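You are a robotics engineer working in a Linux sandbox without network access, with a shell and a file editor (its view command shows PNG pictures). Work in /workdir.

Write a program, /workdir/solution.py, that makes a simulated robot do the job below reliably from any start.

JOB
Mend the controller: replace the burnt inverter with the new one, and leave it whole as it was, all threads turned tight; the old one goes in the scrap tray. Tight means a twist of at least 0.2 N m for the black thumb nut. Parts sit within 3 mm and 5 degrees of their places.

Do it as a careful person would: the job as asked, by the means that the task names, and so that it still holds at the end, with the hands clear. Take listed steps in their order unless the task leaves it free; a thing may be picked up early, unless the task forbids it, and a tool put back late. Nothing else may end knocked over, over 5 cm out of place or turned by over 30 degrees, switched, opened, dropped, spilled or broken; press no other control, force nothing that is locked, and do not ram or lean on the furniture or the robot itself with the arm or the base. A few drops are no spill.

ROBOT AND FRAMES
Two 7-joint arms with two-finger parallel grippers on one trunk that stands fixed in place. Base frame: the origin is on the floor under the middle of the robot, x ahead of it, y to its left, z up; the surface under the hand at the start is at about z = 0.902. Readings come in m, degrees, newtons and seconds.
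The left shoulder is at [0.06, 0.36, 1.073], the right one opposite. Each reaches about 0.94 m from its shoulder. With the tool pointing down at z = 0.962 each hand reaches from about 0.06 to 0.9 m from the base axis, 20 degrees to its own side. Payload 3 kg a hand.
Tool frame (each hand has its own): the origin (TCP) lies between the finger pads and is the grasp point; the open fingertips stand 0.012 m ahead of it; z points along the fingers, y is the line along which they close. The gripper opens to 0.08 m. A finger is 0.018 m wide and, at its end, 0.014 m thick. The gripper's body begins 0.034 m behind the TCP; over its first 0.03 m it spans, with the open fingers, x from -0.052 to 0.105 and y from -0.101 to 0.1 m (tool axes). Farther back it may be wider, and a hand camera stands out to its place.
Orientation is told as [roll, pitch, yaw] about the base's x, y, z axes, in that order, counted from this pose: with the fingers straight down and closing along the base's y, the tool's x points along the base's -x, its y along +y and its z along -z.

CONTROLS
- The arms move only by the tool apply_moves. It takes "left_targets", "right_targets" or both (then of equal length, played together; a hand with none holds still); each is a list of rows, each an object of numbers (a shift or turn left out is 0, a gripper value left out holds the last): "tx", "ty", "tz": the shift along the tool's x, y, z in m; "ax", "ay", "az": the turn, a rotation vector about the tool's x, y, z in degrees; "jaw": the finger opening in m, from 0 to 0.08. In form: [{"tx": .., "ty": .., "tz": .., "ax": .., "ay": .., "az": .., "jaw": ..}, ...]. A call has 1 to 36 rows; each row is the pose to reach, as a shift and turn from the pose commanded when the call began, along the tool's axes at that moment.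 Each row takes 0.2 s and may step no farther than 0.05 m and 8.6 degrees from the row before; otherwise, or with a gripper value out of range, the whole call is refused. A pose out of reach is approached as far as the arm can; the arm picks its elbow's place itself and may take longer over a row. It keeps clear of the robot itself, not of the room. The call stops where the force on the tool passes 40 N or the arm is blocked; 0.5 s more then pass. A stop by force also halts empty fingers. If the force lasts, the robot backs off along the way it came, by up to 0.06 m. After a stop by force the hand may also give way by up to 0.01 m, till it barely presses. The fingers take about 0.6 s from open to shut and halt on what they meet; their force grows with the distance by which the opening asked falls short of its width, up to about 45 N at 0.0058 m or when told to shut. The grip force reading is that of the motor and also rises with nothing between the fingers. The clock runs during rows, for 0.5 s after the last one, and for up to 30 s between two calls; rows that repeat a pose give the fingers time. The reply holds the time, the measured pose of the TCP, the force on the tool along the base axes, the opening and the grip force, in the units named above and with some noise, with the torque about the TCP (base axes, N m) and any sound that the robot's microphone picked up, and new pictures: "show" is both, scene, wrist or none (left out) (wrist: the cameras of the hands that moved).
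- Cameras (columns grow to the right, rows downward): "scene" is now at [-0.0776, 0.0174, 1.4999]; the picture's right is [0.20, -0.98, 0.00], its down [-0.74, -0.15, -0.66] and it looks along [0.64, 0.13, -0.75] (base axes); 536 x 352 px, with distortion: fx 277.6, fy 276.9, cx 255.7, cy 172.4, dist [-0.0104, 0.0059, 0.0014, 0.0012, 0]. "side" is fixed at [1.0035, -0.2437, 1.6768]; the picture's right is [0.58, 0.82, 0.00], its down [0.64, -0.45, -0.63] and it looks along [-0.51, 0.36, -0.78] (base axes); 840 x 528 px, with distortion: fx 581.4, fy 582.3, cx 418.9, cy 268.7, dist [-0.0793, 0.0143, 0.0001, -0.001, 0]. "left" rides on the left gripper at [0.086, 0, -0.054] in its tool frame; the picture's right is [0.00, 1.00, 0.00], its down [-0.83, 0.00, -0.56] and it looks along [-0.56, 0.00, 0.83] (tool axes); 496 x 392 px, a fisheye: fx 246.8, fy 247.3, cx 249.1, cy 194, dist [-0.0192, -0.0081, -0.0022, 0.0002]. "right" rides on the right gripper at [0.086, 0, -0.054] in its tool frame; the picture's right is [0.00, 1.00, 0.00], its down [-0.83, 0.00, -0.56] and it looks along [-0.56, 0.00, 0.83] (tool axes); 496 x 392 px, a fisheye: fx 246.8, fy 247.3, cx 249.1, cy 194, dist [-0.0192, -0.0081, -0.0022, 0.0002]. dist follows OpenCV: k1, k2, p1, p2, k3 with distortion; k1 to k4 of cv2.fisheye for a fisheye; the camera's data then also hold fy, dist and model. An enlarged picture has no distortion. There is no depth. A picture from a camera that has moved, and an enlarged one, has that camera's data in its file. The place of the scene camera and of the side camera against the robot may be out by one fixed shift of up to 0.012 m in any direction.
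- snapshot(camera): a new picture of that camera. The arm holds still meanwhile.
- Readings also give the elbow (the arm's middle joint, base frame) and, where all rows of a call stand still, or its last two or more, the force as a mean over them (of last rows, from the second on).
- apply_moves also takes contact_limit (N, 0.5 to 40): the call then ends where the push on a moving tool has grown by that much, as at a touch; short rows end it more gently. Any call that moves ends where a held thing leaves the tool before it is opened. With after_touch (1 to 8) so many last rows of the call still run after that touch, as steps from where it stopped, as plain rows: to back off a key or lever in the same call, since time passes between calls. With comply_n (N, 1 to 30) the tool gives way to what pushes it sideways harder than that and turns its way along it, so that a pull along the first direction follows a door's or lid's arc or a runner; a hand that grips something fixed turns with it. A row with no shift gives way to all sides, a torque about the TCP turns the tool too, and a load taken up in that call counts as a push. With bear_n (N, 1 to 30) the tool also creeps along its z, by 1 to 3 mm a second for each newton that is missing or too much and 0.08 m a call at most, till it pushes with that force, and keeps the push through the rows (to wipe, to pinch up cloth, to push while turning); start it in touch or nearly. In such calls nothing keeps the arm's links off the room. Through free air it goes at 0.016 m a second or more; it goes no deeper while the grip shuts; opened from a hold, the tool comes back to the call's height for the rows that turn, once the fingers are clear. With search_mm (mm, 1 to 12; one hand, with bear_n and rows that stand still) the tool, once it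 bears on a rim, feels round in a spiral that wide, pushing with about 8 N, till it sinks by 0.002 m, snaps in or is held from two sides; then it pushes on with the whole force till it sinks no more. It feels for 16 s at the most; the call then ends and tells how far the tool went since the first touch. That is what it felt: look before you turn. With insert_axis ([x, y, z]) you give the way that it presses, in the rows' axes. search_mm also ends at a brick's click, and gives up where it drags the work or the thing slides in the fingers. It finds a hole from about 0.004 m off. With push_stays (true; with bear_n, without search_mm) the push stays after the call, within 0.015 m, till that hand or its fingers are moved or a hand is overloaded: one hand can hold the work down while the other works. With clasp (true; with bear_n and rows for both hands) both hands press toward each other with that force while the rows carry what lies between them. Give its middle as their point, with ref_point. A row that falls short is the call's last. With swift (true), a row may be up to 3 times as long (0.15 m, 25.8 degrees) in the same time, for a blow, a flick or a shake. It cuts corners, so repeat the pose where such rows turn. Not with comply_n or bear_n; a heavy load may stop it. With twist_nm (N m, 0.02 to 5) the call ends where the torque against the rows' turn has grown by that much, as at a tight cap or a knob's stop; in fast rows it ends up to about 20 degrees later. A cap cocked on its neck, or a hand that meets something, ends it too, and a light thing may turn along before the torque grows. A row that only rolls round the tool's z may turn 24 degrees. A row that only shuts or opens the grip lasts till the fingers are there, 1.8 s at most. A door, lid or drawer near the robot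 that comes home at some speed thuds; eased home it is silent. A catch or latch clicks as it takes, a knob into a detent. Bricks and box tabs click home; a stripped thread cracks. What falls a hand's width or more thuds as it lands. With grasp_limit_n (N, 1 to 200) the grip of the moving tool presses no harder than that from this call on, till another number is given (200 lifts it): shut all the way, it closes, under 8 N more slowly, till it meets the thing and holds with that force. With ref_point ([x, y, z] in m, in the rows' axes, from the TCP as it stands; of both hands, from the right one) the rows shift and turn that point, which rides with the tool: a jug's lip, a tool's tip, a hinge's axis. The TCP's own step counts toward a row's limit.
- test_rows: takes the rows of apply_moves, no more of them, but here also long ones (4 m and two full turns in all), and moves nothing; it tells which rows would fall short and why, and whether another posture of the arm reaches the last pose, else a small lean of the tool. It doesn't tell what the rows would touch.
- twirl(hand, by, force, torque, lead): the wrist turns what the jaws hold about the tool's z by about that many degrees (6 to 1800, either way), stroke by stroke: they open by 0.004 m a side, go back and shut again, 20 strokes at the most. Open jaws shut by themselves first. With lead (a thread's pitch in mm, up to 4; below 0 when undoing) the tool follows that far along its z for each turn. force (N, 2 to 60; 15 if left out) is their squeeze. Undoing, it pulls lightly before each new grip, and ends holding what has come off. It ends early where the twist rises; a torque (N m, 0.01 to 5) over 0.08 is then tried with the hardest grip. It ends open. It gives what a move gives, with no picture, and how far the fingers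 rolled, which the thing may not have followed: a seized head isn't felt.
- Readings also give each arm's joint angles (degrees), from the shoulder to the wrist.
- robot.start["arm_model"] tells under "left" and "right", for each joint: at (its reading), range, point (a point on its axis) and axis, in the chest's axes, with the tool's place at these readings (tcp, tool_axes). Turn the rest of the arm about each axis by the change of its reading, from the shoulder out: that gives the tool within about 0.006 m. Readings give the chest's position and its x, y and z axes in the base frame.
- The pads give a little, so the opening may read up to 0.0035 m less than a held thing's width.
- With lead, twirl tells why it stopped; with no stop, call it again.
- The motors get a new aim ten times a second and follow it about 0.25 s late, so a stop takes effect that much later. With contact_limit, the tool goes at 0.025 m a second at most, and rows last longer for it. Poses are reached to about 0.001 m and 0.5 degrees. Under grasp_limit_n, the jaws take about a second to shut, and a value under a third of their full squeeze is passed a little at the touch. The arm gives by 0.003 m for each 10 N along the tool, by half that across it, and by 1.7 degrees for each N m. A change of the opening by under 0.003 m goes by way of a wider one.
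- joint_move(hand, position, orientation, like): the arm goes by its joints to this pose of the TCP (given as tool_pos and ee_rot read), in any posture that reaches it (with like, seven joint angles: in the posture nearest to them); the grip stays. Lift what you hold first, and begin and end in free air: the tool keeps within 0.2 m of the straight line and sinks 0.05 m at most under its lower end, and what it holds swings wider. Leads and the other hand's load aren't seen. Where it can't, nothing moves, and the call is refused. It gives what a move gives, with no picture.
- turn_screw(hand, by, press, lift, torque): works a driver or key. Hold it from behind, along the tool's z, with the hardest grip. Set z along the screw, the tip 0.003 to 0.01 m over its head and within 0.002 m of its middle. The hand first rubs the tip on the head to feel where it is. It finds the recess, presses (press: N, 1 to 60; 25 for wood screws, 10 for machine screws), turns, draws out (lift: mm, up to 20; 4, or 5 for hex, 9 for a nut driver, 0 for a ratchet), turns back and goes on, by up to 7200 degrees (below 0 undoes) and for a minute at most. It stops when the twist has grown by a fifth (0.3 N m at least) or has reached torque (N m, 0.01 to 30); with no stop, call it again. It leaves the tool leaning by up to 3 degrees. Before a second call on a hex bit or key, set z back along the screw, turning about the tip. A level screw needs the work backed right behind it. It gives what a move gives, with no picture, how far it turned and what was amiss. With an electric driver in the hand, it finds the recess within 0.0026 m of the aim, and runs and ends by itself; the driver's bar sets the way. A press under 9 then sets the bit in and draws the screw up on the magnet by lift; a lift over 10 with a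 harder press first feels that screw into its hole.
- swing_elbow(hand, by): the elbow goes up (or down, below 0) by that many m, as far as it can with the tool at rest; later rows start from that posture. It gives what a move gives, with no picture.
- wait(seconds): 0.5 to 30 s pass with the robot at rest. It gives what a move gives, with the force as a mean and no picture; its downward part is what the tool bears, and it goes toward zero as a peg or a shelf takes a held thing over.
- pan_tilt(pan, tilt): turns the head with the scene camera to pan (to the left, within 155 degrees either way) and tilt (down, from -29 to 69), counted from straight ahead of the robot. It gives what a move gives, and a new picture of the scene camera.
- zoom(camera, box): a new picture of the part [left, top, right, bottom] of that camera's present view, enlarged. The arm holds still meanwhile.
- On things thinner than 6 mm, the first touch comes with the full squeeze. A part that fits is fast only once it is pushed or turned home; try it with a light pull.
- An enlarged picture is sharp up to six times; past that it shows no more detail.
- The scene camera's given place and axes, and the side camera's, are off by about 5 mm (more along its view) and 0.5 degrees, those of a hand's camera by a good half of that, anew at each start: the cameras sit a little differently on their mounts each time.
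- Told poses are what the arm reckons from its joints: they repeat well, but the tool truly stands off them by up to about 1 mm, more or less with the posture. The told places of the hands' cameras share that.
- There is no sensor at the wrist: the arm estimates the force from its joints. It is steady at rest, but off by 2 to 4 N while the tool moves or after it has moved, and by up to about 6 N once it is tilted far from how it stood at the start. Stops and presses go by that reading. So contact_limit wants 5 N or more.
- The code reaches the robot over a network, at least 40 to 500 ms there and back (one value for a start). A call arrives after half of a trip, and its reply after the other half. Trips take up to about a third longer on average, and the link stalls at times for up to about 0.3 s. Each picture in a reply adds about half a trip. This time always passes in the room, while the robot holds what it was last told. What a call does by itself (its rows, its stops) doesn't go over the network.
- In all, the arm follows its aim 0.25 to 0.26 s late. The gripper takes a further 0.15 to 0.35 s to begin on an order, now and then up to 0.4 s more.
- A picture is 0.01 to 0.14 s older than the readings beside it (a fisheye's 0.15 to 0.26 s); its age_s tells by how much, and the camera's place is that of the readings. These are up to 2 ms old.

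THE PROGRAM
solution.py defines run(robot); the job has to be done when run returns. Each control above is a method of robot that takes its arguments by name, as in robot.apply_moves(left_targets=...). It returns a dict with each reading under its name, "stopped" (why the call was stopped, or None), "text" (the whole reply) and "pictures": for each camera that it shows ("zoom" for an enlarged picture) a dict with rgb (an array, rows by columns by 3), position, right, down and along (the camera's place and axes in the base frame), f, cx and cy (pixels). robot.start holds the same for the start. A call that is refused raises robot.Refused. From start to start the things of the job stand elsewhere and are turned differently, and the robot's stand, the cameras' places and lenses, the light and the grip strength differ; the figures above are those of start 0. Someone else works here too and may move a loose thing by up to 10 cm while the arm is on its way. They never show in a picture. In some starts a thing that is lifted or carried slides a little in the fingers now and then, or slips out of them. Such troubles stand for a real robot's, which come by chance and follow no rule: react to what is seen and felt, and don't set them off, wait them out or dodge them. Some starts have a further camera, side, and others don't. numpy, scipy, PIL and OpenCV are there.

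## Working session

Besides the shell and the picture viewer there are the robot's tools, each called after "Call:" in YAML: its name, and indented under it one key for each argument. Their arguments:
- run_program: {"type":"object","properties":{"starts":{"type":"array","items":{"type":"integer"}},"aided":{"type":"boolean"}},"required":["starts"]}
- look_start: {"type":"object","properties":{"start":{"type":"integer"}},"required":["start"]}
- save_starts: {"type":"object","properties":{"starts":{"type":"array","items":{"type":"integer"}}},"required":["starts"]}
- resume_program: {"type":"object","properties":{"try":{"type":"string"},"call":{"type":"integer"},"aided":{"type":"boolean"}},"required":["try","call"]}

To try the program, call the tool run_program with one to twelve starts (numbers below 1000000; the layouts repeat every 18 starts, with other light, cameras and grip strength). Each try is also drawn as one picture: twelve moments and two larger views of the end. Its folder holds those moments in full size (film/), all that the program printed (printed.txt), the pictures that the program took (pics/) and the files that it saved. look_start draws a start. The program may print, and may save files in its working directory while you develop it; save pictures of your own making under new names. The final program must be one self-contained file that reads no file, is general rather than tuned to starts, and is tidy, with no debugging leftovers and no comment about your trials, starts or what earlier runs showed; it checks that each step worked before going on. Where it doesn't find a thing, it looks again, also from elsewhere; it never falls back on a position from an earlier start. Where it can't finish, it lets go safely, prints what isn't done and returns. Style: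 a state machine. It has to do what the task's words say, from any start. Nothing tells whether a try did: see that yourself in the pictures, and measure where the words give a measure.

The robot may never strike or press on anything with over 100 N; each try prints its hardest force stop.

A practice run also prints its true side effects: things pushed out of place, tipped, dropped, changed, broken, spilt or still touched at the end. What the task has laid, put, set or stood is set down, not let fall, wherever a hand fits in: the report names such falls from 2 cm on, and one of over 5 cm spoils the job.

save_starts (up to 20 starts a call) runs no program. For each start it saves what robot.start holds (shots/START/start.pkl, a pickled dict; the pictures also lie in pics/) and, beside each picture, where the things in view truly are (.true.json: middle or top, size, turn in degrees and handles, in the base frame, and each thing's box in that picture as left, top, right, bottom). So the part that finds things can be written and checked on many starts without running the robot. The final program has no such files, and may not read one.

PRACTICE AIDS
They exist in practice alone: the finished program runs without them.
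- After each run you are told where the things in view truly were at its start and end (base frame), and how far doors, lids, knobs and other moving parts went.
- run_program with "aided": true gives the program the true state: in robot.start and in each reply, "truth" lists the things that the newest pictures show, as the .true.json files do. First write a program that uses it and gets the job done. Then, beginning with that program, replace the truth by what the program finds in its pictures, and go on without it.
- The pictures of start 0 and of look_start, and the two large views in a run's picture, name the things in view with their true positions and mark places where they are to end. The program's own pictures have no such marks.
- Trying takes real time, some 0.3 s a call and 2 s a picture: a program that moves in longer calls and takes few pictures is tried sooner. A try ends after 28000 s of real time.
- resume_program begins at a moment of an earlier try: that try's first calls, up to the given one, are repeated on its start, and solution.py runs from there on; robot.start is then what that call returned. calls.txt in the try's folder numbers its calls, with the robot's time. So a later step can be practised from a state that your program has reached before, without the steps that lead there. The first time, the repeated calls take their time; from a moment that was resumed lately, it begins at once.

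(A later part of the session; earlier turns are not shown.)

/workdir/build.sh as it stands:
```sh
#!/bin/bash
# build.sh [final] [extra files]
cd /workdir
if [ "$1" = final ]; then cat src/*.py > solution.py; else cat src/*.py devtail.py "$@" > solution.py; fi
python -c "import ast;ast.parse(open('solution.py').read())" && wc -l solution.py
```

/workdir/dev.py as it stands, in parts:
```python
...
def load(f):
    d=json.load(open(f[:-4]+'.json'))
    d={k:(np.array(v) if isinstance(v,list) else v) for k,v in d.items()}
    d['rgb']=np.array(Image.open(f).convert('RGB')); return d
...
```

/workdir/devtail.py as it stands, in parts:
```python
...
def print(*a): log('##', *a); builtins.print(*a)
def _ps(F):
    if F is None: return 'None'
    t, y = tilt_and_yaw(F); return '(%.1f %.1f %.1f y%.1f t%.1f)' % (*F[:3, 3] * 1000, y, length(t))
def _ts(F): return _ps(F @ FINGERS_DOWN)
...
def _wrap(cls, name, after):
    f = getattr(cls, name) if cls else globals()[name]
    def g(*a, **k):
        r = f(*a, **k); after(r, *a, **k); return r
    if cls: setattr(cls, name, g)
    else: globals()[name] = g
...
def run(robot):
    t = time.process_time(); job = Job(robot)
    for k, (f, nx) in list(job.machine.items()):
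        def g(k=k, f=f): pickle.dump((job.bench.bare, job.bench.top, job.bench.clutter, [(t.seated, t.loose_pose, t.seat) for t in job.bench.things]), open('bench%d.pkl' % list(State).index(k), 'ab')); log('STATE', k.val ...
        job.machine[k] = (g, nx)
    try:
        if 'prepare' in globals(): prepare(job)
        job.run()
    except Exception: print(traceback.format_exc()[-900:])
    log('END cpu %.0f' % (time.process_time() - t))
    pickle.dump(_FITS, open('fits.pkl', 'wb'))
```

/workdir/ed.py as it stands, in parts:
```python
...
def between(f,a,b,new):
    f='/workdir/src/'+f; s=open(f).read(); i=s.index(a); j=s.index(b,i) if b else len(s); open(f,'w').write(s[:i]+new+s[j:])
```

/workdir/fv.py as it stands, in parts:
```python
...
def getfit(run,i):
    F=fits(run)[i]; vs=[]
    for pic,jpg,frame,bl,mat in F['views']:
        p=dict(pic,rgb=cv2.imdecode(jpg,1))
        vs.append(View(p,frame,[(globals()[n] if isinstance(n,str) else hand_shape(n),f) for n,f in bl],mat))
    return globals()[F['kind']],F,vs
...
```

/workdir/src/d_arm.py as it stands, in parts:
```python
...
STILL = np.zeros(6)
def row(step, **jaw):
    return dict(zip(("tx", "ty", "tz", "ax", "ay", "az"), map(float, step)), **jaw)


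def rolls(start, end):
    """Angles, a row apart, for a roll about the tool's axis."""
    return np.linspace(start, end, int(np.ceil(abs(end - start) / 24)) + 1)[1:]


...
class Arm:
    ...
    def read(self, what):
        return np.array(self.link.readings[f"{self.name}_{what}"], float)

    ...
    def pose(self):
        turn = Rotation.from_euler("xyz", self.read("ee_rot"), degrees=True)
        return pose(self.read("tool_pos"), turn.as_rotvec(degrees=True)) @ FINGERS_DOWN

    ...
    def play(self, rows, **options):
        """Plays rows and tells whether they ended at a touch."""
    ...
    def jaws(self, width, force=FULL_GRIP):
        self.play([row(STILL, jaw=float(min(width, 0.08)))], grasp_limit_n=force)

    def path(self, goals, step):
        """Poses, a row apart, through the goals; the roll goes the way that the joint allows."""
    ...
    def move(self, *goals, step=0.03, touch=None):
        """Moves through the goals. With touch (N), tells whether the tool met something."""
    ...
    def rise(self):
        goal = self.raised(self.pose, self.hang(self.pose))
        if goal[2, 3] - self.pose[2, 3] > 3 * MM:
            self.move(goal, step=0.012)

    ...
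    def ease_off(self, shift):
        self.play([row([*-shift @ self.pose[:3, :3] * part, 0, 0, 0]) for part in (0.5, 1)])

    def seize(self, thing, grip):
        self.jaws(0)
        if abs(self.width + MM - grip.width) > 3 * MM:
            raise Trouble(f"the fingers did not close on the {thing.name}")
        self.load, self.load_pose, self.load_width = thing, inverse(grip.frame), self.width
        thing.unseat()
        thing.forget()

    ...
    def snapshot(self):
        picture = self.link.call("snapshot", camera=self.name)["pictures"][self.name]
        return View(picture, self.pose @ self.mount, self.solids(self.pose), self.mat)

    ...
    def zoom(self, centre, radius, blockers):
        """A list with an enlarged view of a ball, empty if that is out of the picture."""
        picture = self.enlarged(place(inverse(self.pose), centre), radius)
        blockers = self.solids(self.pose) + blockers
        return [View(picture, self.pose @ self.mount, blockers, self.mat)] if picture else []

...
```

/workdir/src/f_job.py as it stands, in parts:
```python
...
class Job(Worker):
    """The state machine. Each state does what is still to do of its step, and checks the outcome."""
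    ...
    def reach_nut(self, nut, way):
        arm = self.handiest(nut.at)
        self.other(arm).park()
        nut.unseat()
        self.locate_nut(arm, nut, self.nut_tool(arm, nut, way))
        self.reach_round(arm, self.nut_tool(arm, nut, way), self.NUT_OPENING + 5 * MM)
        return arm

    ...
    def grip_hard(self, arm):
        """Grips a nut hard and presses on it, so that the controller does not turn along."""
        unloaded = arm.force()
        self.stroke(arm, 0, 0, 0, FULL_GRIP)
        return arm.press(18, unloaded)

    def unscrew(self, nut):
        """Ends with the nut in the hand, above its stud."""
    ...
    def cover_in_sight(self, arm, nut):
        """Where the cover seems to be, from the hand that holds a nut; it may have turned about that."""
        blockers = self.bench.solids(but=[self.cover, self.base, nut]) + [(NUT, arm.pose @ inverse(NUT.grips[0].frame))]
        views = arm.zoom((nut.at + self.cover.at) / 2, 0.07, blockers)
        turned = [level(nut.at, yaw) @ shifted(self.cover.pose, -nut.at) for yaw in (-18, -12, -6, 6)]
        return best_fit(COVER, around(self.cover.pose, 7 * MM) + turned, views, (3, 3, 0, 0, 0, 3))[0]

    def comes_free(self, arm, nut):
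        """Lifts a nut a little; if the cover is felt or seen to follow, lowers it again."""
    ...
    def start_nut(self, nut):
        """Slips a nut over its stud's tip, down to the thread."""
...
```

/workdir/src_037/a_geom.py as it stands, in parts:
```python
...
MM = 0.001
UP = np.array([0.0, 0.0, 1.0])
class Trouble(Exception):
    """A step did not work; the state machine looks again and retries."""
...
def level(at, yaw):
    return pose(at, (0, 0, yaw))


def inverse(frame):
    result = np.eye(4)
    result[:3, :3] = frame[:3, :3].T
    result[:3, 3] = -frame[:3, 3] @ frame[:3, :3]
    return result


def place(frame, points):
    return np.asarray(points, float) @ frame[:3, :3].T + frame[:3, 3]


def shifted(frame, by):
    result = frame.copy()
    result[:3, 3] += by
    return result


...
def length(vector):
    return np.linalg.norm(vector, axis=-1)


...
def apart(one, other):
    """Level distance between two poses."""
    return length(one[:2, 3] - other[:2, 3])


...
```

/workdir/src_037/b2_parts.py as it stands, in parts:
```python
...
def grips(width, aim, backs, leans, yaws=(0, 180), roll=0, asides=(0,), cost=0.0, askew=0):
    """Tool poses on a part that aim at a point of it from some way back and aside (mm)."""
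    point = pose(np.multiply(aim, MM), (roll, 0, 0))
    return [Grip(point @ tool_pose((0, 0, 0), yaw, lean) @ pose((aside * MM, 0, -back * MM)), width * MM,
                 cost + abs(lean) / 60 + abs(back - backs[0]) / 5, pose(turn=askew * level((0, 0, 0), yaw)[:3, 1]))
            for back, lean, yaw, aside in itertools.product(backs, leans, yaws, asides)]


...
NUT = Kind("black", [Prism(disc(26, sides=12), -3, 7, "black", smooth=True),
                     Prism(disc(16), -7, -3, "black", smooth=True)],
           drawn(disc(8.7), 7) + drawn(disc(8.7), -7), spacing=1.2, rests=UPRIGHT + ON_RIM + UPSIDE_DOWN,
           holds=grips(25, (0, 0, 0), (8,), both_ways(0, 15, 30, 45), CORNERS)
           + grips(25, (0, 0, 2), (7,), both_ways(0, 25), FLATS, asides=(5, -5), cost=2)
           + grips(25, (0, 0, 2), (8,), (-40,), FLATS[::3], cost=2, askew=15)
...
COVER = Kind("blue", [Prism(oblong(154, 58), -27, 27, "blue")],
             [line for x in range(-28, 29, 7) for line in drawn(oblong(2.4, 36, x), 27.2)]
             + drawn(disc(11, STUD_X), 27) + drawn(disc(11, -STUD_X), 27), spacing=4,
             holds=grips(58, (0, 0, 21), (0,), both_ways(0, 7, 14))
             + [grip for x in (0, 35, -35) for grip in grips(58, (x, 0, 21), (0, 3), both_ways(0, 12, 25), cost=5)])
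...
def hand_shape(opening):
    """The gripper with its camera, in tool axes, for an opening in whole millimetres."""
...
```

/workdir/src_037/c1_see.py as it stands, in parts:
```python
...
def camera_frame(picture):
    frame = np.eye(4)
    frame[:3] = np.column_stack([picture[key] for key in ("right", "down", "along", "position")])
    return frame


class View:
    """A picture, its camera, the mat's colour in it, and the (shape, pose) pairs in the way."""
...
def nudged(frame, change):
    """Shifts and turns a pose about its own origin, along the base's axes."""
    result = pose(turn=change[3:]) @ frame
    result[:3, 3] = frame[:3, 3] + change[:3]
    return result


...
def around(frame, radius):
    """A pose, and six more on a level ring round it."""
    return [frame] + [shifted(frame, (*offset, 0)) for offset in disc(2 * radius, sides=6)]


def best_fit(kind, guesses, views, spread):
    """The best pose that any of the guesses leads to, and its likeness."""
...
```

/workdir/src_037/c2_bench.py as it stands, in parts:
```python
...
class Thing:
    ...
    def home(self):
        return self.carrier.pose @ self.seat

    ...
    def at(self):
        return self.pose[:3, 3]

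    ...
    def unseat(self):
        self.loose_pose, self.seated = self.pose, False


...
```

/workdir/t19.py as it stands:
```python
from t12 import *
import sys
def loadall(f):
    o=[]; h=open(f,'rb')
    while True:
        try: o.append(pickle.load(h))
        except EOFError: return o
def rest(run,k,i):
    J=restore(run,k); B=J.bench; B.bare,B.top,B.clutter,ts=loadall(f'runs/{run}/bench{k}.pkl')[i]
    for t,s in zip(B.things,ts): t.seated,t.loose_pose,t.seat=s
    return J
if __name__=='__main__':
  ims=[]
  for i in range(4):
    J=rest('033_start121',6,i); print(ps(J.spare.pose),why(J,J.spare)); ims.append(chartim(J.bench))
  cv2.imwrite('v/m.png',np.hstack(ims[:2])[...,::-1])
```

View /workdir/v/m.png

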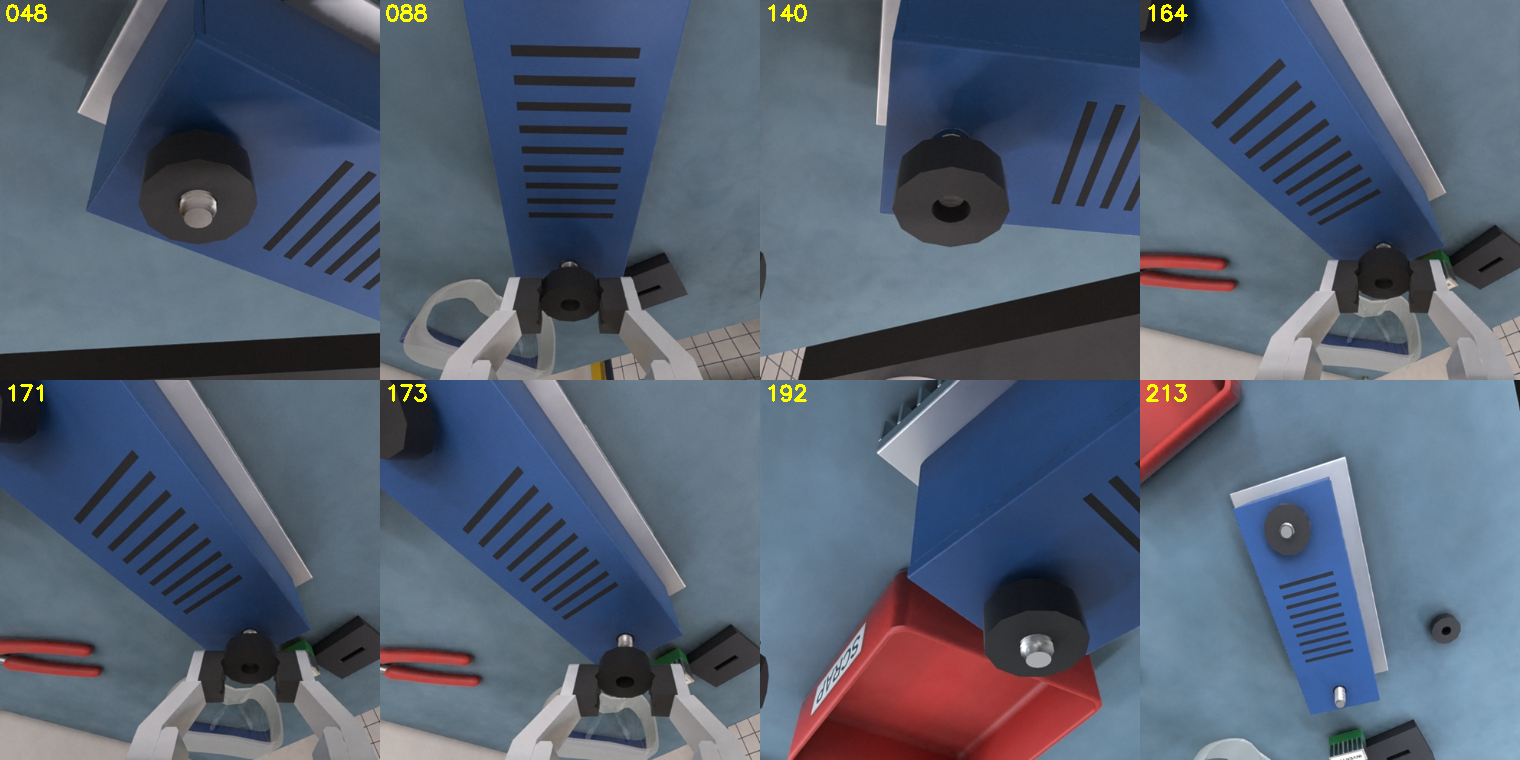

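```bash
cd /workdir && cat > top.py <<'EOF'
def run(robot):
    def show(tag,w):
        r=robot.snapshot(camera='left')
        t=[t for t in r['truth'] if t['name']=='black thumb nut']; t=max(t,key=lambda t:t['centre'][1]); c=[t for t in r['truth'] if 'cover' in t['name']][0]
        builtins.print(tag,t['centre'],t['yaw'],t['tilt'],'|',c['centre'],c['yaw'],c['tilt'],'|',w['left_tool_pos'],w['left_ee_rot'],w['left_width'],w['left_wrist_force'],(w.get('stopped') or '')[:70])
    def go(tag,rows,**k): show(tag,robot.apply_moves(left_targets=rows,**k))
    def stroke(back,turn,rise):
        rows = [row(STILL, jaw=.036)] + [row((0, 0, 0, 0, 0, -yaw)) for yaw in rolls(0, back)]+ [row((0, 0, 0, 0, 0, -back), jaw=0.0)]
        rows += [row((0, 0, -rise * (yaw - back) / turn, 0, 0, -yaw)) for yaw in rolls(back, back + turn)]
        go('stroke',rows,grasp_limit_n=14)
    show('start',robot.start)
    go('lift',[row((0,0,-z*MM,0,0,0)) for z in [*np.arange(1,10)*8/9,8,8]],contact_limit=6)
    show('wait',robot.wait(seconds=.5))
    go('lift',[row((0,0,-z*MM,0,0,0)) for z in [1,2,3,4,4]],contact_limit=6)
    show('wait',robot.wait(seconds=.5))
EOF
./build.sh top.py
```

```text
1880 solution.py
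```

Call:
resume_program:
  try: "037_start217"
  call: 65
  aided: true

```text
start 217: the program ran to its end; ended at 202 s after 9 calls; force stops 0; side effects: mc nut0 is still touched; picture: runs/038_start217/film.png
truly, at the start (base frame, m): motor controller base middle [0.672, 0.001, 0.95], turned -125.0 degrees; inverter middle [0.74, 0.14, 0.923], turned -100.0 degrees; blue controller cover middle [0.672, 0.001, 0.953], turned -125.0 degrees; black thumb nut middle [0.706, 0.05, 0.987], turned -125.0 degrees; black thumb nut middle [0.638, -0.048, 0.987], turned -125.0 degrees; scrap top [0.71, -0.215, 0.906], turned -90.0 degrees; spares holder middle [0.7, 0.19, 0.909], turned -90.0 degrees; scrap tray middle [0.71, -0.215, 0.919], turned -90.0 degrees; parts scale middle [0.698, -0.45, 0.911], turned -90.0 degrees; safety goggles middle [0.898, 0.15, 0.939], turned -70.0 degrees; parts scale tare button middle [0.612, -0.505, 0.921], slid to -0.0 (shut 0.0, open 0.002)
truly, at the end (base frame, m): motor controller base middle [0.673, 0.002, 0.95], turned -124.0 degrees; inverter middle [0.74, 0.14, 0.923], turned -100.0 degrees; blue controller cover middle [0.673, 0.002, 0.953], turned -124.0 degrees; black thumb nut middle [0.706, 0.05, 1.006], turned 94.0 degrees; black thumb nut middle [0.639, -0.048, 0.987], turned -124.0 degrees; scrap top [0.71, -0.215, 0.906], turned -90.0 degrees; spares holder middle [0.7, 0.19, 0.909], turned -90.0 degrees; safety goggles middle [0.898, 0.15, 0.939], turned -70.0 degrees; left rework bench drawer middle [0.696, -0.071, 0.778], slid to 0.0 (shut 0.0, open 0.415); scrap tray middle [0.71, -0.215, 0.919], turned -90.0 degrees; pliers middle [0.942, -0.105, 0.91], turned -60.0 degrees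; parts scale tare button middle [0.612, -0.505, 0.921], slid to -0.0 (shut 0.0, open 0.002); parts scale middle [0.698, -0.45, 0.911], turned -90.0 degrees
truly, parts that move: parts scale tare button slides from 0 (shut) to 2 (open) mm: -0 at the start, -0 to -0 on the way, -0 at the end; left rework bench drawer slides from 0 (shut) to 415 (open) mm: 0 at the start, 0 to 0 on the way, 0 at the end
start [0.706, 0.051, 0.995] 95.0 1 | [0.673, 0.002, 0.953] -124.0 0 | [0.7069, 0.0516, 1.0036] [0.2, -0.5, 56.5] 0.0248 [3.4, 1.1, 3.0] 
lift [0.706, 0.05, 1.003] 94.0 1 | [0.673, 0.002, 0.953] -124.0 0 | [0.7069, 0.0513, 1.0114] [0.2, -0.4, 56.1] 0.0248 [3.8, 0.2, 2.0] stopped in row 11 (left hand): the force on the tool changed by as muc
wait [0.706, 0.05, 1.003] 94.0 1 | [0.673, 0.002, 0.953] -124.0 0 | [0.7069, 0.0513, 1.0113] [0.3, -0.4, 56.1] 0.0248 [3.6, -0.1, 2.4] 
lift [0.706, 0.05, 1.006] 94.0 1 | [0.673, 0.002, 0.953] -124.0 0 | [0.7071, 0.0512, 1.0152] [0.3, -0.4, 56.1] 0.0248 [1.6, -1.6, 0.4] 
wait [0.706, 0.05, 1.006] 94.0 1 | [0.673, 0.002, 0.953] -124.0 0 | [0.7071, 0.0512, 1.0151] [0.3, -0.4, 56.1] 0.0248 [0.6, -1.6, 1.4]
```

```bash
cd /workdir && echo "true: $(cat runs/0{2[1-9],3[0-4]}*/log.txt | grep -c 'free True')"; for f in runs/0{2[0-9],3[0-4]}*/log.txt; do grep -B4 -H "free False" $f | grep -v "changed by" | sed -E -e 's/q\[[^]]*\]//' -e 's/ +/ /g' -e 's/runs.//;s/.log.txt//' | cut -c1-150; done | tail -70; echo; cat runs/0{2[4-9],3[0-4]}*/log.txt | grep -B3 'free True' | grep COVER | sed -E 's/.*\(([0-9.]+) ([-0-9.]+) .*like ([0-9.]+).*/\1 \2 \3/' | paste - - | awk '{printf "%.1f/%.2f ", sqrt(($1-$4)^2+($2-$5)^2), $6}'
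```

```text
true: 124

0.4/0.79 0.2/0.74 0.3/0.78 0.1/0.74 0.1/0.79 0.3/0.69 0.1/0.78 0.1/0.63 0.1/0.79 0.5/0.69 0.2/0.78 0.9/0.68 0.2/0.80 0.3/0.69 0.3/0.70 0.1/0.67 0.1/0.81 0.1/0.68 0.2/0.84 0.2/0.80 0.1/0.79 0.1/0.73 0.1/0.80 0.3/0.67 0.1/0.85 0.2/0.62 0.1/0.72 0.2/0.68 0.2/0.83 0.2/0.74 0.3/0.74 0.4/0.66 0.5/0.79 0.3/0.73 0.4/0.78 0.5/0.76 0.1/0.81 0.5/0.72 0.4/0.78 0.7/0.58 0.3/0.79 0.3/0.78 0.2/0.83 0.6/0.55 0.1/0.79 0.3/0.61 0.3/0.77 0.2/0.70 0.1/0.52 0.8/0.73 0.2/0.80 0.1/0.72 0.4/0.76 0.7/0.46 0.5/0.79 0.2/0.57 0.4/0.82 0.3/0.75 0.2/0.75 0.1/0.65 0.2/0.82 0.1/0.55 0.4/0.71 0.3/0.71 0.2/0.79 0.1/0.74 0.3/0.74 0.3/0.74 0.1/0.76 0.2/0.47 0.0/0.78 0.4/0.62 0.1/0.79 0.1/0.47 0.1/0.74 0.4/0.68 
```

```bash
cd /workdir && cat mkres.py; cut -c1-200 res.py | head -30
```

```text
# mkres.py RUN K INDEX -> res.py : prepare() restores the job's knowledge as at that entry of state K
import sys,pickle,base64,zlib
run,k,i=sys.argv[1],int(sys.argv[2]),int(sys.argv[3]); o=[]; h=open(f'runs/{run}/bench{k}.pkl','rb')
while True:
    try: o.append(pickle.load(h))
    except EOFError: break
S=pickle.load(open('shots/0/start.pkl','rb'))
blob=base64.b64encode(zlib.compress(pickle.dumps(o[i])))
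open('res.py','w').write(f'''
import base64,zlib
_li=Link.__init__
def _li2(s,robot):
    _li(s,robot); s.readings['pictures']={{n:robot.snapshot(camera=n)['pictures'][n] for n in ('left','right')}}; s.readings.setdefault('arm_model',{S['arm_model']!r})
Link.__init__=_li2
def prepare(job):
    B=job.bench; B.bare,B.top,B.clutter,ts=pickle.loads(zlib.decompress(base64.b64decode({blob!r})))
    for t,s in zip(B.things,ts): t.seated,t.loose_pose,t.seat=s
    job.scrapped={k}>5; job.first_pose=job.base.pose
    job.machine[State.FIND]=(job.look_round,list(State)[{k}])
''')

import base64,zlib
_li=Link.__init__
def _li2(s,robot):
    _li(s,robot); s.readings['pictures']={n:robot.snapshot(camera=n)['pictures'][n] for n in ('left','right')}; s.readings.setdefault('arm_model',{'left': {'at': [3.96, -6.36, 4.3, 105.89, 0.46, 80.45
Link.__init__=_li2
def prepare(job):
    B=job.bench; B.bare,B.top,B.clutter,ts=pickle.loads(zlib.decompress(base64.b64decode(b'eJzs3V2M5Wl+0PdZOwYJWYkvUKQkkvFFLhyECAlc+CKkCUQiYoUVW1zkAglhXrSReFmc5gLiC1+0ja0sYIkmyBEaGXkkGAmN1mJRuBvk2NgYv
    for t,s in zip(B.things,ts): t.seated,t.loose_pose,t.seat=s
    job.scrapped=9>5; job.first_pose=job.base.pose
    job.states=dict([('look',job.look_round)]+list(job.states.items())[9:])
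```

```bash
cd /workdir && sed -n 2,6p res.py > top0.py && cat >> top0.py <<'EOF'
def setup(robot):
    job=Job(robot); arm=job.arms[0]; r=robot.snapshot(camera='left')
    def tr(r):
        t=[t for t in r['truth'] if t['name']=='black thumb nut']; return max(t,key=lambda t:t['centre'][1]),[t for t in r['truth'] if 'cover' in t['name']][0]
    t,c=tr(r); job.cover.pose=level(c['centre'],c['yaw']+180); nut=job.nuts[0]; nut.unseat(); nut.pose=level(t['centre'],t['yaw']); arm.mat=np.array([70,100,125.])
    def show(res,a,rows,**k):
        t,c=tr(robot.snapshot(camera='left'))
        builtins.print(len(rows),int(res),t['centre'],t['yaw'],t['tilt'],'|',c['centre'],c['yaw'],c['tilt'],'|',_ts(a.pose),a.width,a.read('wrist_force'))
    _wrap(Arm,'play',show)
    return job,arm,nut
EOF
cat top0.py > top.py; cat >> top.py <<'EOF'
def run(robot):
    job,arm,nut=setup(robot); job.reach_nut=lambda *a:arm
    job.unscrew(nut)
EOF
./build.sh top.py
```

```text
1883 solution.py
```

Call:
resume_program:
  try: "037_start217"
  call: 117
  aided: true

```text
start 217: the program ran to its end; ended at 375 s after 50 calls; force stops 0; side effects: mc nut0 is still touched; picture: runs/039_start217/film.png
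truly, at the start (base frame, m): motor controller base middle [0.672, 0.001, 0.95], turned -125.0 degrees; inverter middle [0.74, 0.14, 0.923], turned -100.0 degrees; blue controller cover middle [0.672, 0.001, 0.953], turned -125.0 degrees; black thumb nut middle [0.706, 0.05, 0.987], turned -125.0 degrees; black thumb nut middle [0.638, -0.048, 0.987], turned -125.0 degrees; scrap top [0.71, -0.215, 0.906], turned -90.0 degrees; spares holder middle [0.7, 0.19, 0.909], turned -90.0 degrees; scrap tray middle [0.71, -0.215, 0.919], turned -90.0 degrees; parts scale middle [0.698, -0.45, 0.911], turned -90.0 degrees; safety goggles middle [0.898, 0.15, 0.939], turned -70.0 degrees; parts scale tare button middle [0.612, -0.505, 0.921], slid to -0.0 (shut 0.0, open 0.002)
truly, at the end (base frame, m): motor controller base middle [0.681, -0.019, 0.95], turned -104.0 degrees; inverter middle [0.74, 0.14, 0.923], turned -100.0 degrees; blue controller cover middle [0.681, -0.019, 0.953], turned -104.0 degrees; black thumb nut middle [0.695, 0.038, 1.014], turned 116.0 degrees; black thumb nut middle [0.667, -0.077, 0.987], turned -104.0 degrees; scrap top [0.71, -0.215, 0.906], turned -90.0 degrees; spares holder middle [0.7, 0.19, 0.909], turned -90.0 degrees; safety goggles middle [0.898, 0.15, 0.939], turned -70.0 degrees; left rework bench drawer middle [0.696, -0.071, 0.778], slid to 0.0 (shut 0.0, open 0.415); scrap tray middle [0.71, -0.215, 0.919], turned -90.0 degrees; pliers middle [0.942, -0.105, 0.91], turned -60.0 degrees; parts scale tare button middle [0.612, -0.505, 0.921], slid to -0.0 (shut 0.0, open 0.002); parts scale middle [0.698, -0.45, 0.911], turned -90.0 degrees
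truly, parts that move: parts scale tare button slides from 0 (shut) to 2 (open) mm: -0 at the start, -0 to -0 on the way, -0 at the end; left rework bench drawer slides from 0 (shut) to 415 (open) mm: 0 at the start, 0 to 0 on the way, 0 at the end
1 0 [0.696, 0.039, 0.994] 96.0 0 | [0.666, -0.013, 0.953] -119.0 0 | (696.5 39.4 1001.7 y158.0 t0.2) 0.0238 [ 3.2 -0.6  2.6]
3 0 [0.696, 0.039, 0.994] 92.0 0 | [0.666, -0.013, 0.953] -119.0 0 | (696.7 39.3 1001.5 y158.0 t0.3) 0.0235 [ 0.2  1.8 10. ]
3 0 [0.696, 0.039, 0.994] 92.0 0 | [0.666, -0.013, 0.953] -119.0 0 | (696.7 39.3 1001.4 y158.0 t0.4) 0.0235 [ 0.4  2.9 14.5]
3 0 [0.696, 0.039, 0.994] 92.0 0 | [0.666, -0.013, 0.953] -119.0 0 | (696.7 39.3 1001.3 y158.1 t0.5) 0.0235 [ 0.5  1.2 17.4]
15 0 [0.696, 0.039, 0.994] 101.0 0 | [0.666, -0.013, 0.953] -119.0 0 | (697.3 42.3 1001.3 y-112.1 t0.4) 0.0245 [ 0.4  7.6 18.9]
2 0 [0.696, 0.039, 0.994] 101.0 0 | [0.666, -0.014, 0.953] -120.0 0 | (697.5 42.1 1001.4 y-111.9 t0.3) 0.0245 [2.6 6.1 2.9]
16 0 [0.694, 0.039, 0.995] 105.0 0 | [0.668, -0.015, 0.953] -116.0 0 | (697.1 41.9 1002.9 y38.5 t0.3) 0.0241 [3.4 5.8 1.9]
22 0 [0.694, 0.039, 0.994] 106.0 0 | [0.67, -0.016, 0.953] -114.0 0 | (696.8 41.3 1003.6 y38.3 t0.2) 0.0238 [0.6 3.7 2.6]
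22 0 [0.695, 0.039, 0.994] 107.0 0 | [0.672, -0.016, 0.953] -113.0 0 | (696.7 40.8 1004.6 y38.2 t0.1) 0.0238 [1.8 4.7 3. ]
22 0 [0.694, 0.039, 0.994] 107.0 0 | [0.673, -0.017, 0.953] -111.0 0 | (697.1 42.0 1005.4 y38.4 t0.1) 0.0238 [2.6 5.  3. ]
22 0 [0.694, 0.039, 0.994] 108.0 0 | [0.676, -0.018, 0.953] -108.0 0 | (696.8 41.1 1006.0 y38.4 t0.2) 0.0241 [2.2 3.  2.3]
1 0 [0.694, 0.039, 0.994] 107.0 0 | [0.676, -0.018, 0.953] -108.0 0 | (697.1 41.0 1006.0 y38.3 t0.1) 0.0235 [-1.   4.8  3. ]
11 1 [0.694, 0.038, 0.996] 106.0 1 | [0.675, -0.019, 0.954] -108.0 1 | (696.8 40.2 1007.4 y38.1 t0.1) 0.0235 [ 0.5  1.1 -1.3]
3 0 [0.694, 0.038, 0.995] 106.0 0 | [0.676, -0.019, 0.953] -108.0 0 | (696.9 40.5 1006.9 y38.0 t0.2) 0.0235 [ 1.6 -0.1 -0.3]
22 0 [0.696, 0.039, 0.994] 114.0 0 | [0.68, -0.019, 0.953] -106.0 0 | (696.9 40.2 1007.4 y38.3 t0.1) 0.0245 [ 1.8 -0.6  5.3]
22 0 [0.695, 0.039, 0.994] 116.0 0 | [0.681, -0.019, 0.953] -104.0 0 | (697.3 41.0 1007.5 y38.4 t0.1) 0.0248 [1.  1.2 5.7]
1 0 [0.695, 0.039, 0.994] 116.0 0 | [0.681, -0.019, 0.953] -104.0 0 | (697.3 40.9 1007.5 y38.3 t0.2) 0.0241 [4.5 0.6 5.7]
11 0 [0.695, 0.039, 1.002] 116.0 0 | [0.681, -0.019, 0.953] -104.0 0 | (696.6 40.6 1014.9 y38.2 t0.2) 0.0241 [1.  2.9 1.4]
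1 0 [0.695, 0.039, 1.002] 116.0 0 | [0.681, -0.019, 0.953] -104.0 0 | (696.6 40.5 1015.0 y38.2 t0.2) 0.0241 [0.9 2.3 2. ]
4 0 [0.695, 0.038, 1.014] 116.0 0 | [0.681, -0.019, 0.953] -104.0 0 | (696.7 40.0 1027.5 y38.1 t0.4) 0.0241 [ 2.6 -0.1  2.3]
```

```bash
cd /workdir && python - <<'EOF'
from ed import *
between('f_job.py','    def unscrew(self, nut):','    def cover_in_sight(','''    def unscrew(self, nut):
        """Ends with the nut in the hand, above its stud. One that is nearly off is tried before any stroke."""
        arm = self.reach_nut(nut, 1)
        lead, risen = self.PITCH * self.STROKE / 360, max(0.0, nut.at[2] - nut.home[2, 3])
        back, needed, top = 0, 0, arm.pose[2, 3] - risen + self.THREAD
        if risen < self.THREAD - 3.5 * MM:
            back, needed = 90, int((self.THREAD - max(0.0, risen - 1.5 * MM)) / lead) + 1
            pressed = self.grip_hard(arm)
            arm.play([row((0, 0, 0, 0, 0, -yaw)) for yaw in range(6, back + 1, 6)])
            arm.ease_off(pressed)
        for strokes in (needed, 1, 1, 2):
            for _ in range(strokes):
                self.stroke(arm, -back, self.STROKE, np.clip(top - arm.pose[2, 3], 0, lead), self.LIGHT_GRIP)
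                back = self.STROKE
            if self.comes_free(arm, nut):
                arm.seize(nut, NUT.grips[0])
                arm.rise()
                return arm
        raise Trouble("the nut does not come off its stud")

''')
between('f_job.py','    def comes_free(self, arm, nut):','    def start_nut(','''    def comes_free(self, arm, nut):
        """Lifts a nut a little while turning it on; if it is held back or the cover follows, lowers it again."""
        arm.jaws(0)
        start, before = arm.pose, self.cover_in_sight(arm, nut)
        arm.move(nudged(start, (0, 0, 8 * MM, 0, 0, 15)), step=MM, touch=8)
        if arm.pose[2, 3] > start[2, 3] + 5 * MM and apart(before, self.cover_in_sight(arm, nut)) < 2 * MM:
            return True
        arm.move(start, step=2 * MM)
        return False

''')
EOF
cat top0.py > top.py; cat >> top.py <<'EOF'
def run(robot):
    job,arm,nut=setup(robot); job.reach_nut=lambda *a:arm
    job.unscrew(nut)
EOF
./build.sh top.py
```

```text
1885 solution.py
```

Call:
resume_program:
  try: "037_start217"
  call: 117
  aided: true

```text
start 217: the program ran to its end; ended at 299 s after 13 calls; force stops 0; side effects: mc nut0 is still touched; picture: runs/040_start217/film.png
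truly, at the start (base frame, m): motor controller base middle [0.672, 0.001, 0.95], turned -125.0 degrees; inverter middle [0.74, 0.14, 0.923], turned -100.0 degrees; blue controller cover middle [0.672, 0.001, 0.953], turned -125.0 degrees; black thumb nut middle [0.706, 0.05, 0.987], turned -125.0 degrees; black thumb nut middle [0.638, -0.048, 0.987], turned -125.0 degrees; scrap top [0.71, -0.215, 0.906], turned -90.0 degrees; spares holder middle [0.7, 0.19, 0.909], turned -90.0 degrees; scrap tray middle [0.71, -0.215, 0.919], turned -90.0 degrees; parts scale middle [0.698, -0.45, 0.911], turned -90.0 degrees; safety goggles middle [0.898, 0.15, 0.939], turned -70.0 degrees; parts scale tare button middle [0.612, -0.505, 0.921], slid to -0.0 (shut 0.0, open 0.002)
truly, at the end (base frame, m): motor controller base middle [0.666, -0.013, 0.95], turned -119.0 degrees; inverter middle [0.74, 0.14, 0.923], turned -100.0 degrees; blue controller cover middle [0.666, -0.013, 0.953], turned -119.0 degrees; black thumb nut middle [0.695, 0.039, 1.02], turned 107.0 degrees; black thumb nut middle [0.637, -0.066, 0.987], turned -119.0 degrees; scrap top [0.71, -0.215, 0.906], turned -90.0 degrees; spares holder middle [0.7, 0.19, 0.909], turned -90.0 degrees; safety goggles middle [0.898, 0.15, 0.939], turned -70.0 degrees; left rework bench drawer middle [0.696, -0.071, 0.778], slid to 0.0 (shut 0.0, open 0.415); scrap tray middle [0.71, -0.215, 0.919], turned -90.0 degrees; pliers middle [0.942, -0.105, 0.91], turned -60.0 degrees; parts scale tare button middle [0.612, -0.505, 0.921], slid to -0.0 (shut 0.0, open 0.002); parts scale middle [0.698, -0.45, 0.911], turned -90.0 degrees
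truly, parts that move: parts scale tare button slides from 0 (shut) to 2 (open) mm: -0 at the start, -0 to -0 on the way, -0 at the end; left rework bench drawer slides from 0 (shut) to 415 (open) mm: 0 at the start, 0 to 0 on the way, 0 at the end
1 0 [0.696, 0.039, 0.994] 96.0 0 | [0.666, -0.013, 0.953] -119.0 0 | (696.5 39.4 1001.7 y158.0 t0.1) 0.0238 [1.1 0.5 2.7]
11 0 [0.696, 0.039, 1.003] 107.0 0 | [0.666, -0.013, 0.953] -119.0 0 | (696.2 39.6 1009.8 y172.7 t0.4) 0.0235 [1.5 0.4 2.5]
1 0 [0.696, 0.039, 1.003] 107.0 0 | [0.666, -0.013, 0.953] -119.0 0 | (696.2 39.6 1009.8 y172.7 t0.4) 0.0235 [1.2 0.7 2.5]
4 0 [0.695, 0.039, 1.02] 107.0 0 | [0.666, -0.013, 0.953] -119.0 0 | (696.2 39.3 1027.0 y172.7 t0.4) 0.0235 [1.6 0.  1.2]
```

```bash
cd /workdir && cat top0.py > top.py; cat >> top.py <<'EOF'
def run(robot):
    job,arm,nut=setup(robot); job.reach_nut=lambda *a:arm
    arm.play([row(STILL,jaw=.04)]*2+[row((0,0,0,0,0,-y)) for y in rolls(0,-240)])
    _wrap(Job,'cover_in_sight',lambda r,*a: builtins.print('   cover',_ps(r)))
    job.unscrew(nut)
EOF
./build.sh top.py
```

```text
1887 solution.py
```

Call:
resume_program:
  try: "037_start217"
  call: 60
  aided: true

```text
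start 217: the program crashed; ended at 227 s after 44 calls; force stops 0; side effects: mc nut0 is still touched; picture: runs/041_start217/film.png
truly, at the start (base frame, m): motor controller base middle [0.672, 0.001, 0.95], turned -125.0 degrees; inverter middle [0.74, 0.14, 0.923], turned -100.0 degrees; blue controller cover middle [0.672, 0.001, 0.953], turned -125.0 degrees; black thumb nut middle [0.706, 0.05, 0.987], turned -125.0 degrees; black thumb nut middle [0.638, -0.048, 0.987], turned -125.0 degrees; scrap top [0.71, -0.215, 0.906], turned -90.0 degrees; spares holder middle [0.7, 0.19, 0.909], turned -90.0 degrees; scrap tray middle [0.71, -0.215, 0.919], turned -90.0 degrees; parts scale middle [0.698, -0.45, 0.911], turned -90.0 degrees; safety goggles middle [0.898, 0.15, 0.939], turned -70.0 degrees; parts scale tare button middle [0.612, -0.505, 0.921], slid to -0.0 (shut 0.0, open 0.002)
truly, at the end (base frame, m): motor controller base middle [0.678, 0.003, 0.95], turned -120.0 degrees; inverter middle [0.74, 0.14, 0.923], turned -100.0 degrees; blue controller cover middle [0.678, 0.003, 0.953], turned -120.0 degrees; black thumb nut middle [0.709, 0.055, 0.994], turned -56.0 degrees; black thumb nut middle [0.648, -0.049, 0.987], turned -120.0 degrees; scrap top [0.71, -0.215, 0.906], turned -90.0 degrees; spares holder middle [0.7, 0.19, 0.909], turned -90.0 degrees; safety goggles middle [0.898, 0.15, 0.939], turned -70.0 degrees; left rework bench drawer middle [0.696, -0.071, 0.778], slid to 0.0 (shut 0.0, open 0.415); scrap tray middle [0.71, -0.215, 0.919], turned -90.0 degrees; pliers middle [0.942, -0.105, 0.91], turned -60.0 degrees; parts scale tare button middle [0.612, -0.505, 0.921], slid to -0.0 (shut 0.0, open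 0.002); parts scale middle [0.698, -0.45, 0.911], turned -90.0 degrees
truly, parts that move: parts scale tare button slides from 0 (shut) to 2 (open) mm: -0 at the start, -0 to -0 on the way, -0 at the end; left rework bench drawer slides from 0 (shut) to 415 (open) mm: 0 at the start, 0 to 0 on the way, 0 at the end
.0 2 | (706.3 50.6 1006.0 y-169.3 t0.7) 0.0248 [ 0.9 -1.6 -4. ]
   cover (667.2 -4.2 953.0 y55.9 t0.0)
5 0 [0.709, 0.052, 0.995] -149.0 1 | [0.675, 0.003, 0.954] -125.0 1 | (708.1 52.6 1002.2 y175.9 t0.4) 0.0245 [ 3.5 -0.2  1.1]
11 0 [0.707, 0.051, 0.996] 78.0 1 | [0.674, 0.002, 0.954] -124.0 1 | (708.6 54.8 1004.3 y56.0 t0.5) 0.0238 [5.3 5.8 2.7]
1 0 [0.707, 0.051, 0.996] 79.0 1 | [0.674, 0.002, 0.954] -124.0 1 | (708.8 54.5 1004.1 y56.1 t0.5) 0.0235 [ 4.3  5.  -1. ]
   cover (675.0 2.6 953.0 y55.8 t0.0)
11 0 [0.705, 0.048, 1.001] 93.0 3 | [0.673, 0.0, 0.957] -124.0 3 | (706.7 50.9 1009.0 y70.9 t0.7) 0.0235 [ 1.6 -3.  -5.1]
6 0 [0.706, 0.052, 0.997] 78.0 1 | [0.674, 0.002, 0.955] -124.0 1 | (708.4 54.8 1004.8 y56.1 t0.2) 0.0235 [ 1.9 -2.7 -2.7]
22 0 [0.708, 0.053, 0.994] -56.0 0 | [0.674, 0.003, 0.953] -123.0 0 | (708.9 55.2 1007.4 y56.4 t0.2) 0.0235 [-0.1 -1.5  4.4]
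1 0 [0.708, 0.053, 0.994] -56.0 0 | [0.674, 0.003, 0.953] -123.0 0 | (708.9 55.2 1007.4 y56.5 t0.2) 0.0231 [ 0.6 -1.2  5.1]
   cover (678.7 9.0 953.0 y56.7 t0.0)
11 0 [0.708, 0.053, 1.002] -41.0 0 | [0.674, 0.003, 0.953] -123.0 0 | (708.6 55.1 1014.6 y71.2 t0.1) 0.0231 [ 1.5 -1.1  1.3]
   cover (673.8 3.9 953.0 y56.5 t0.0)
6 0 [0.708, 0.053, 0.994] -55.0 0 | [0.675, 0.003, 0.953] -124.0 0 | (708.9 55.5 1007.4 y56.9 t0.4) 0.0231 [0.9 2.7 4.4]
22 0 [0.708, 0.054, 0.994] -52.0 0 | [0.677, 0.003, 0.953] -121.0 0 | (709.4 56.5 1007.4 y56.8 t0.5) 0.0241 [1.3 1.6 2.4]
22 0 [0.708, 0.055, 0.995] -50.0 0 | [0.678, 0.003, 0.953] -120.0 0 | (708.9 56.3 1007.6 y56.9 t0.4) 0.0241 [0.1 4.  3.7]
1 0 [0.708, 0.055, 0.994] -50.0 0 | [0.678, 0.003, 0.953] -120.0 0 | (708.8 56.4 1007.6 y56.9 t0.4) 0.0235 [1.3 1.6 3.1]
   cover (682.1 8.8 953.0 y60.1 t0.0)
11 0 [0.708, 0.054, 1.002] -41.0 0 | [0.678, 0.003, 0.953] -120.0 0 | (708.6 55.3 1015.5 y71.5 t0.4) 0.0231 [1.8 0.1 3.5]
   cover (678.3 2.6 953.0 y60.1 t0.0)
6 0 [0.709, 0.055, 0.994] -56.0 0 | [0.678, 0.003, 0.953] -120.0 0 | (709.4 56.1 1007.4 y56.8 t0.3) 0.0231 [2.9 0.9 4.6]
Traceback (most recent call last):
  File "solution.py", line 1887, in run
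    job.unscrew(nut)
    ~~~~~~~~~~~^^^^^
  File "solution.py", line 1727, in unscrew
    raise Trouble("the nut does not come off its stud")
<run_path>.Trouble: the nut does not come off its stud
```

```bash
cd /workdir && export OMP_NUM_THREADS=1 && ls runs/041_start217/pics | grep zoom | tr '\n' ' '; cat runs/041_start217/pics/$(ls runs/041_start217/pics | grep zoom.*json | head -1); head -12 runs/041_start217/printed.txt; cat > t23.py <<'EOF'
from t19 import *
import re
def rise(views_pair,guesses,nut_at,spread):
    hs=[]
    for vs in views_pair:
        F,l=best_fit(COVER,guesses,vs,spread); top=place(F,UP*.027); hs.append((((top-nut_at)@F[:3,2])/F[2,2]+nut_at[2],l))
    return '%.1f(%.0f %.2f %.2f)'%((hs[1][0]-hs[0][0])*1000,hs[0][0]*1000-980,hs[0][1],hs[1][1])
SP=(3,3,4,2,2,3)
def one(a):
    run,i=a; _,F,v1=getfit(run,i); _,_,v2=getfit(run,i+1); g=F['guesses']
    n=min((place(g[0],(e*.06,0,.034)) for e in (1,-1)),key=lambda p:length(p-v1[0].blockers[0][1][:3,3]))
    return rise((v1,v2),g,n,SP)
def held():
    fs=sorted(glob.glob('runs/041_start217/pics/*zoom.png')); vs=[]; C=level((.673,.002,.953),56); n=np.array([.7065,.0515,.993])
    M=Job(R(1)).arms[0].mount
    for f in fs:
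        p=json.load(open(f.replace('.png','.json'))); p['rgb']=cv2.imread(f)[...,::-1]; fr=camera_frame(p); tool=fr@inverse(M)
        vs.append([View(p,fr,[(hand_shape(24),tool),(NUT,tool@inverse(NUT.grips[0].frame))],np.array([70,100,125.]))])
    g=around(C,.007)+[level(n,y)@shifted(C,-n) for y in (-18,-12,-6,6)]
    print([rise((vs[0],v),g,n,SP) for v in vs[1:]])
if __name__=='__main__':
  cases=[]
  for f in sorted(glob.glob('runs/0[23][2349]*/log.txt')):
    L=open(f).read().splitlines()
    if not os.path.exists(f.replace('log.txt','fits.pkl')) or f[5:8]<'029': continue
    for k,l in enumerate(L):
        if 'free True' in l: cases.append((f.split('/')[1],int(re.search(r'fit#(\d+)',L[k-1])[1])-1))
  held()
  with Pool(2) as p: print(*p.map(one,cases))
EOF
sed -i '1a import os' t23.py; time python t23.py
```

```text
090_zoom.json 090_zoom.png 093_zoom.json 093_zoom.png 101_zoom.json 101_zoom.png 111_zoom.json 111_zoom.png 114_zoom.json 114_zoom.png 124_zoom.json 124_zoom.png 128_zoom.json 128_zoom.png {"position": [0.7931, 0.045, 1.0557], "right": [-0.0702, -0.9975, -0.0079], "down": [-0.8273, 0.0539, 0.5592], "along": [-0.5575, 0.0458, -0.8289], "f": 190.7, "cx": 86.9, "cy": 86.9, "age_s": 0.25}12 0 [0.707, 0.051, 0.993] -146.0 0 | [0.673, 0.002, 0.953] -125.0 0 | (706.3 50.6 1000.0 y175.4 t0.6) 0.0398 [ 1.2 -0.6  2. ]
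1 0 [0.707, 0.051, 0.993] -147.0 0 | [0.673, 0.001, 0.953] -125.0 0 | (706.6 51.4 1000.1 y175.9 t0.6) 0.0248 [2.2 2.3 1.9]
   cover (673.7 2.3 953.0 y55.8 t0.0)
11 0 [0.707, 0.05, 0.999] -133.0 2 | [0.674, 0.002, 0.957] -125.0 2 | (706.3 50.6 1006.0 y-169.3 t0.7) 0.0248 [ 0.9 -1.6 -4. ]
   cover (667.2 -4.2 953.0 y55.9 t0.0)
5 0 [0.709, 0.052, 0.995] -149.0 1 | [0.675, 0.003, 0.954] -125.0 1 | (708.1 52.6 1002.2 y175.9 t0.4) 0.0245 [ 3.5 -0.2  1.1]
11 0 [0.707, 0.051, 0.996] 78.0 1 | [0.674, 0.002, 0.954] -124.0 1 | (708.6 54.8 1004.3 y56.0 t0.5) 0.0238 [5.3 5.8 2.7]
1 0 [0.707, 0.051, 0.996] 79.0 1 | [0.674, 0.002, 0.954] -124.0 1 | (708.8 54.5 1004.1 y56.1 t0.5) 0.0235 [ 4.3  5.  -1. ]
   cover (675.0 2.6 953.0 y55.8 t0.0)
11 0 [0.705, 0.048, 1.001] 93.0 3 | [0.673, 0.0, 0.957] -124.0 3 | (706.7 50.9 1009.0 y70.9 t0.7) 0.0235 [ 1.6 -3.  -5.1]
6 0 [0.706, 0.052, 0.997] 78.0 1 | [0.674, 0.002, 0.955] -124.0 1 | (708.4 54.8 1004.8 y56.1 t0.2) 0.0235 [ 1.9 -2.7 -2.7]
22 0 [0.708, 0.053, 0.994] -56.0 0 | [0.674, 0.003, 0.953] -123.0 0 | (708.9 55.2 1007.4 y56.4 t0.2) 0.0235 [-0.1 -1.5  4.4]
['4.8(3 0.57 0.41)', '2.2(3 0.57 0.82)', '-0.1(3 0.57 0.81)', '-0.4(3 0.57 0.86)', '-0.2(3 0.57 0.82)', '-0.3(3 0.57 0.84)']
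-0.4(-1 0.82 0.81) -0.1(-1 0.69 0.70) -0.2(-1 0.85 0.83) 0.3(-1 0.81 0.80) 0.2(-1 0.79 0.79) -0.3(-0 0.76 0.77) -0.0(-2 0.81 0.77) -0.4(-0 0.70 0.75) -0.1(-1 0.83 0.83) -0.4(-1 0.68 0.66) -0.2(-1 0.79 0.80) 0.2(-0 0.69 0.73) 0.1(-1 0.79 0.82) 0.6(-1 0.80 0.80) -0.3(-1 0.77 0.78) 0.2(-1 0.70 0.73) 0.3(-0 0.78 0.77) -0.5(-0 0.73 0.75) 0.4(-1 0.80 0.80) -0.2(-1 0.78 0.80) -0.2(-1 0.81 0.79) -0.3(-1 0.73 0.76) -0.8(-0 0.78 0.79) -0.1(-1 0.73 0.75) -0.6(-1 0.78 0.80) 0.1(-1 0.78 0.79) -0.5(-0 0.81 0.80) -0.1(-1 0.64 0.60) -0.1(-1 0.82 0.78) 0.0(-1 0.75 0.75) 0.3(-1 0.81 0.78) -0.1(-1 0.73 0.72) 0.2(-1 0.69 0.77) 0.3(-1 0.72 0.75) 0.0(-0 0.83 0.83) -0.1(-1 0.73 0.75) -0.1(-1 0.79 0.79) -1.3(-1 0.59 0.58) -0.4(-1 0.82 0.79) 0.3(-1 0.68 0.76) 0.1(-1 0.84 0.83) -0.0(-1 0.78 0.76) 0.8(-2 0.76 0.75) -0.2(-1 0.68 0.75) -0.5(-1 0.83 0.83) -0.5(-0 0.71 0.75) -0.4(-0 0.78 0.79) -0.1(-1 0.76 0.76) -0.5(-2 0.83 0.80) 0.1(-0 0.72 0.75) 0.5(-1 0.73 0.77) -0.1(-1 0.76 0.79) 0.4(-2 0.81 0.80) 0.3(-3 0.62 0.59) -0.5(-1 0.80 0.82) 0.1(-2 0.74 0.75) -0.0(-1 0.83 0.82) -1.6(-2 0.62 0.62) -0.4(-0 0.78 0.78) -0.1(-0 0.76 0.78)
real	0m49.963s
user	1m25.299s
sys	0m1.163s
```

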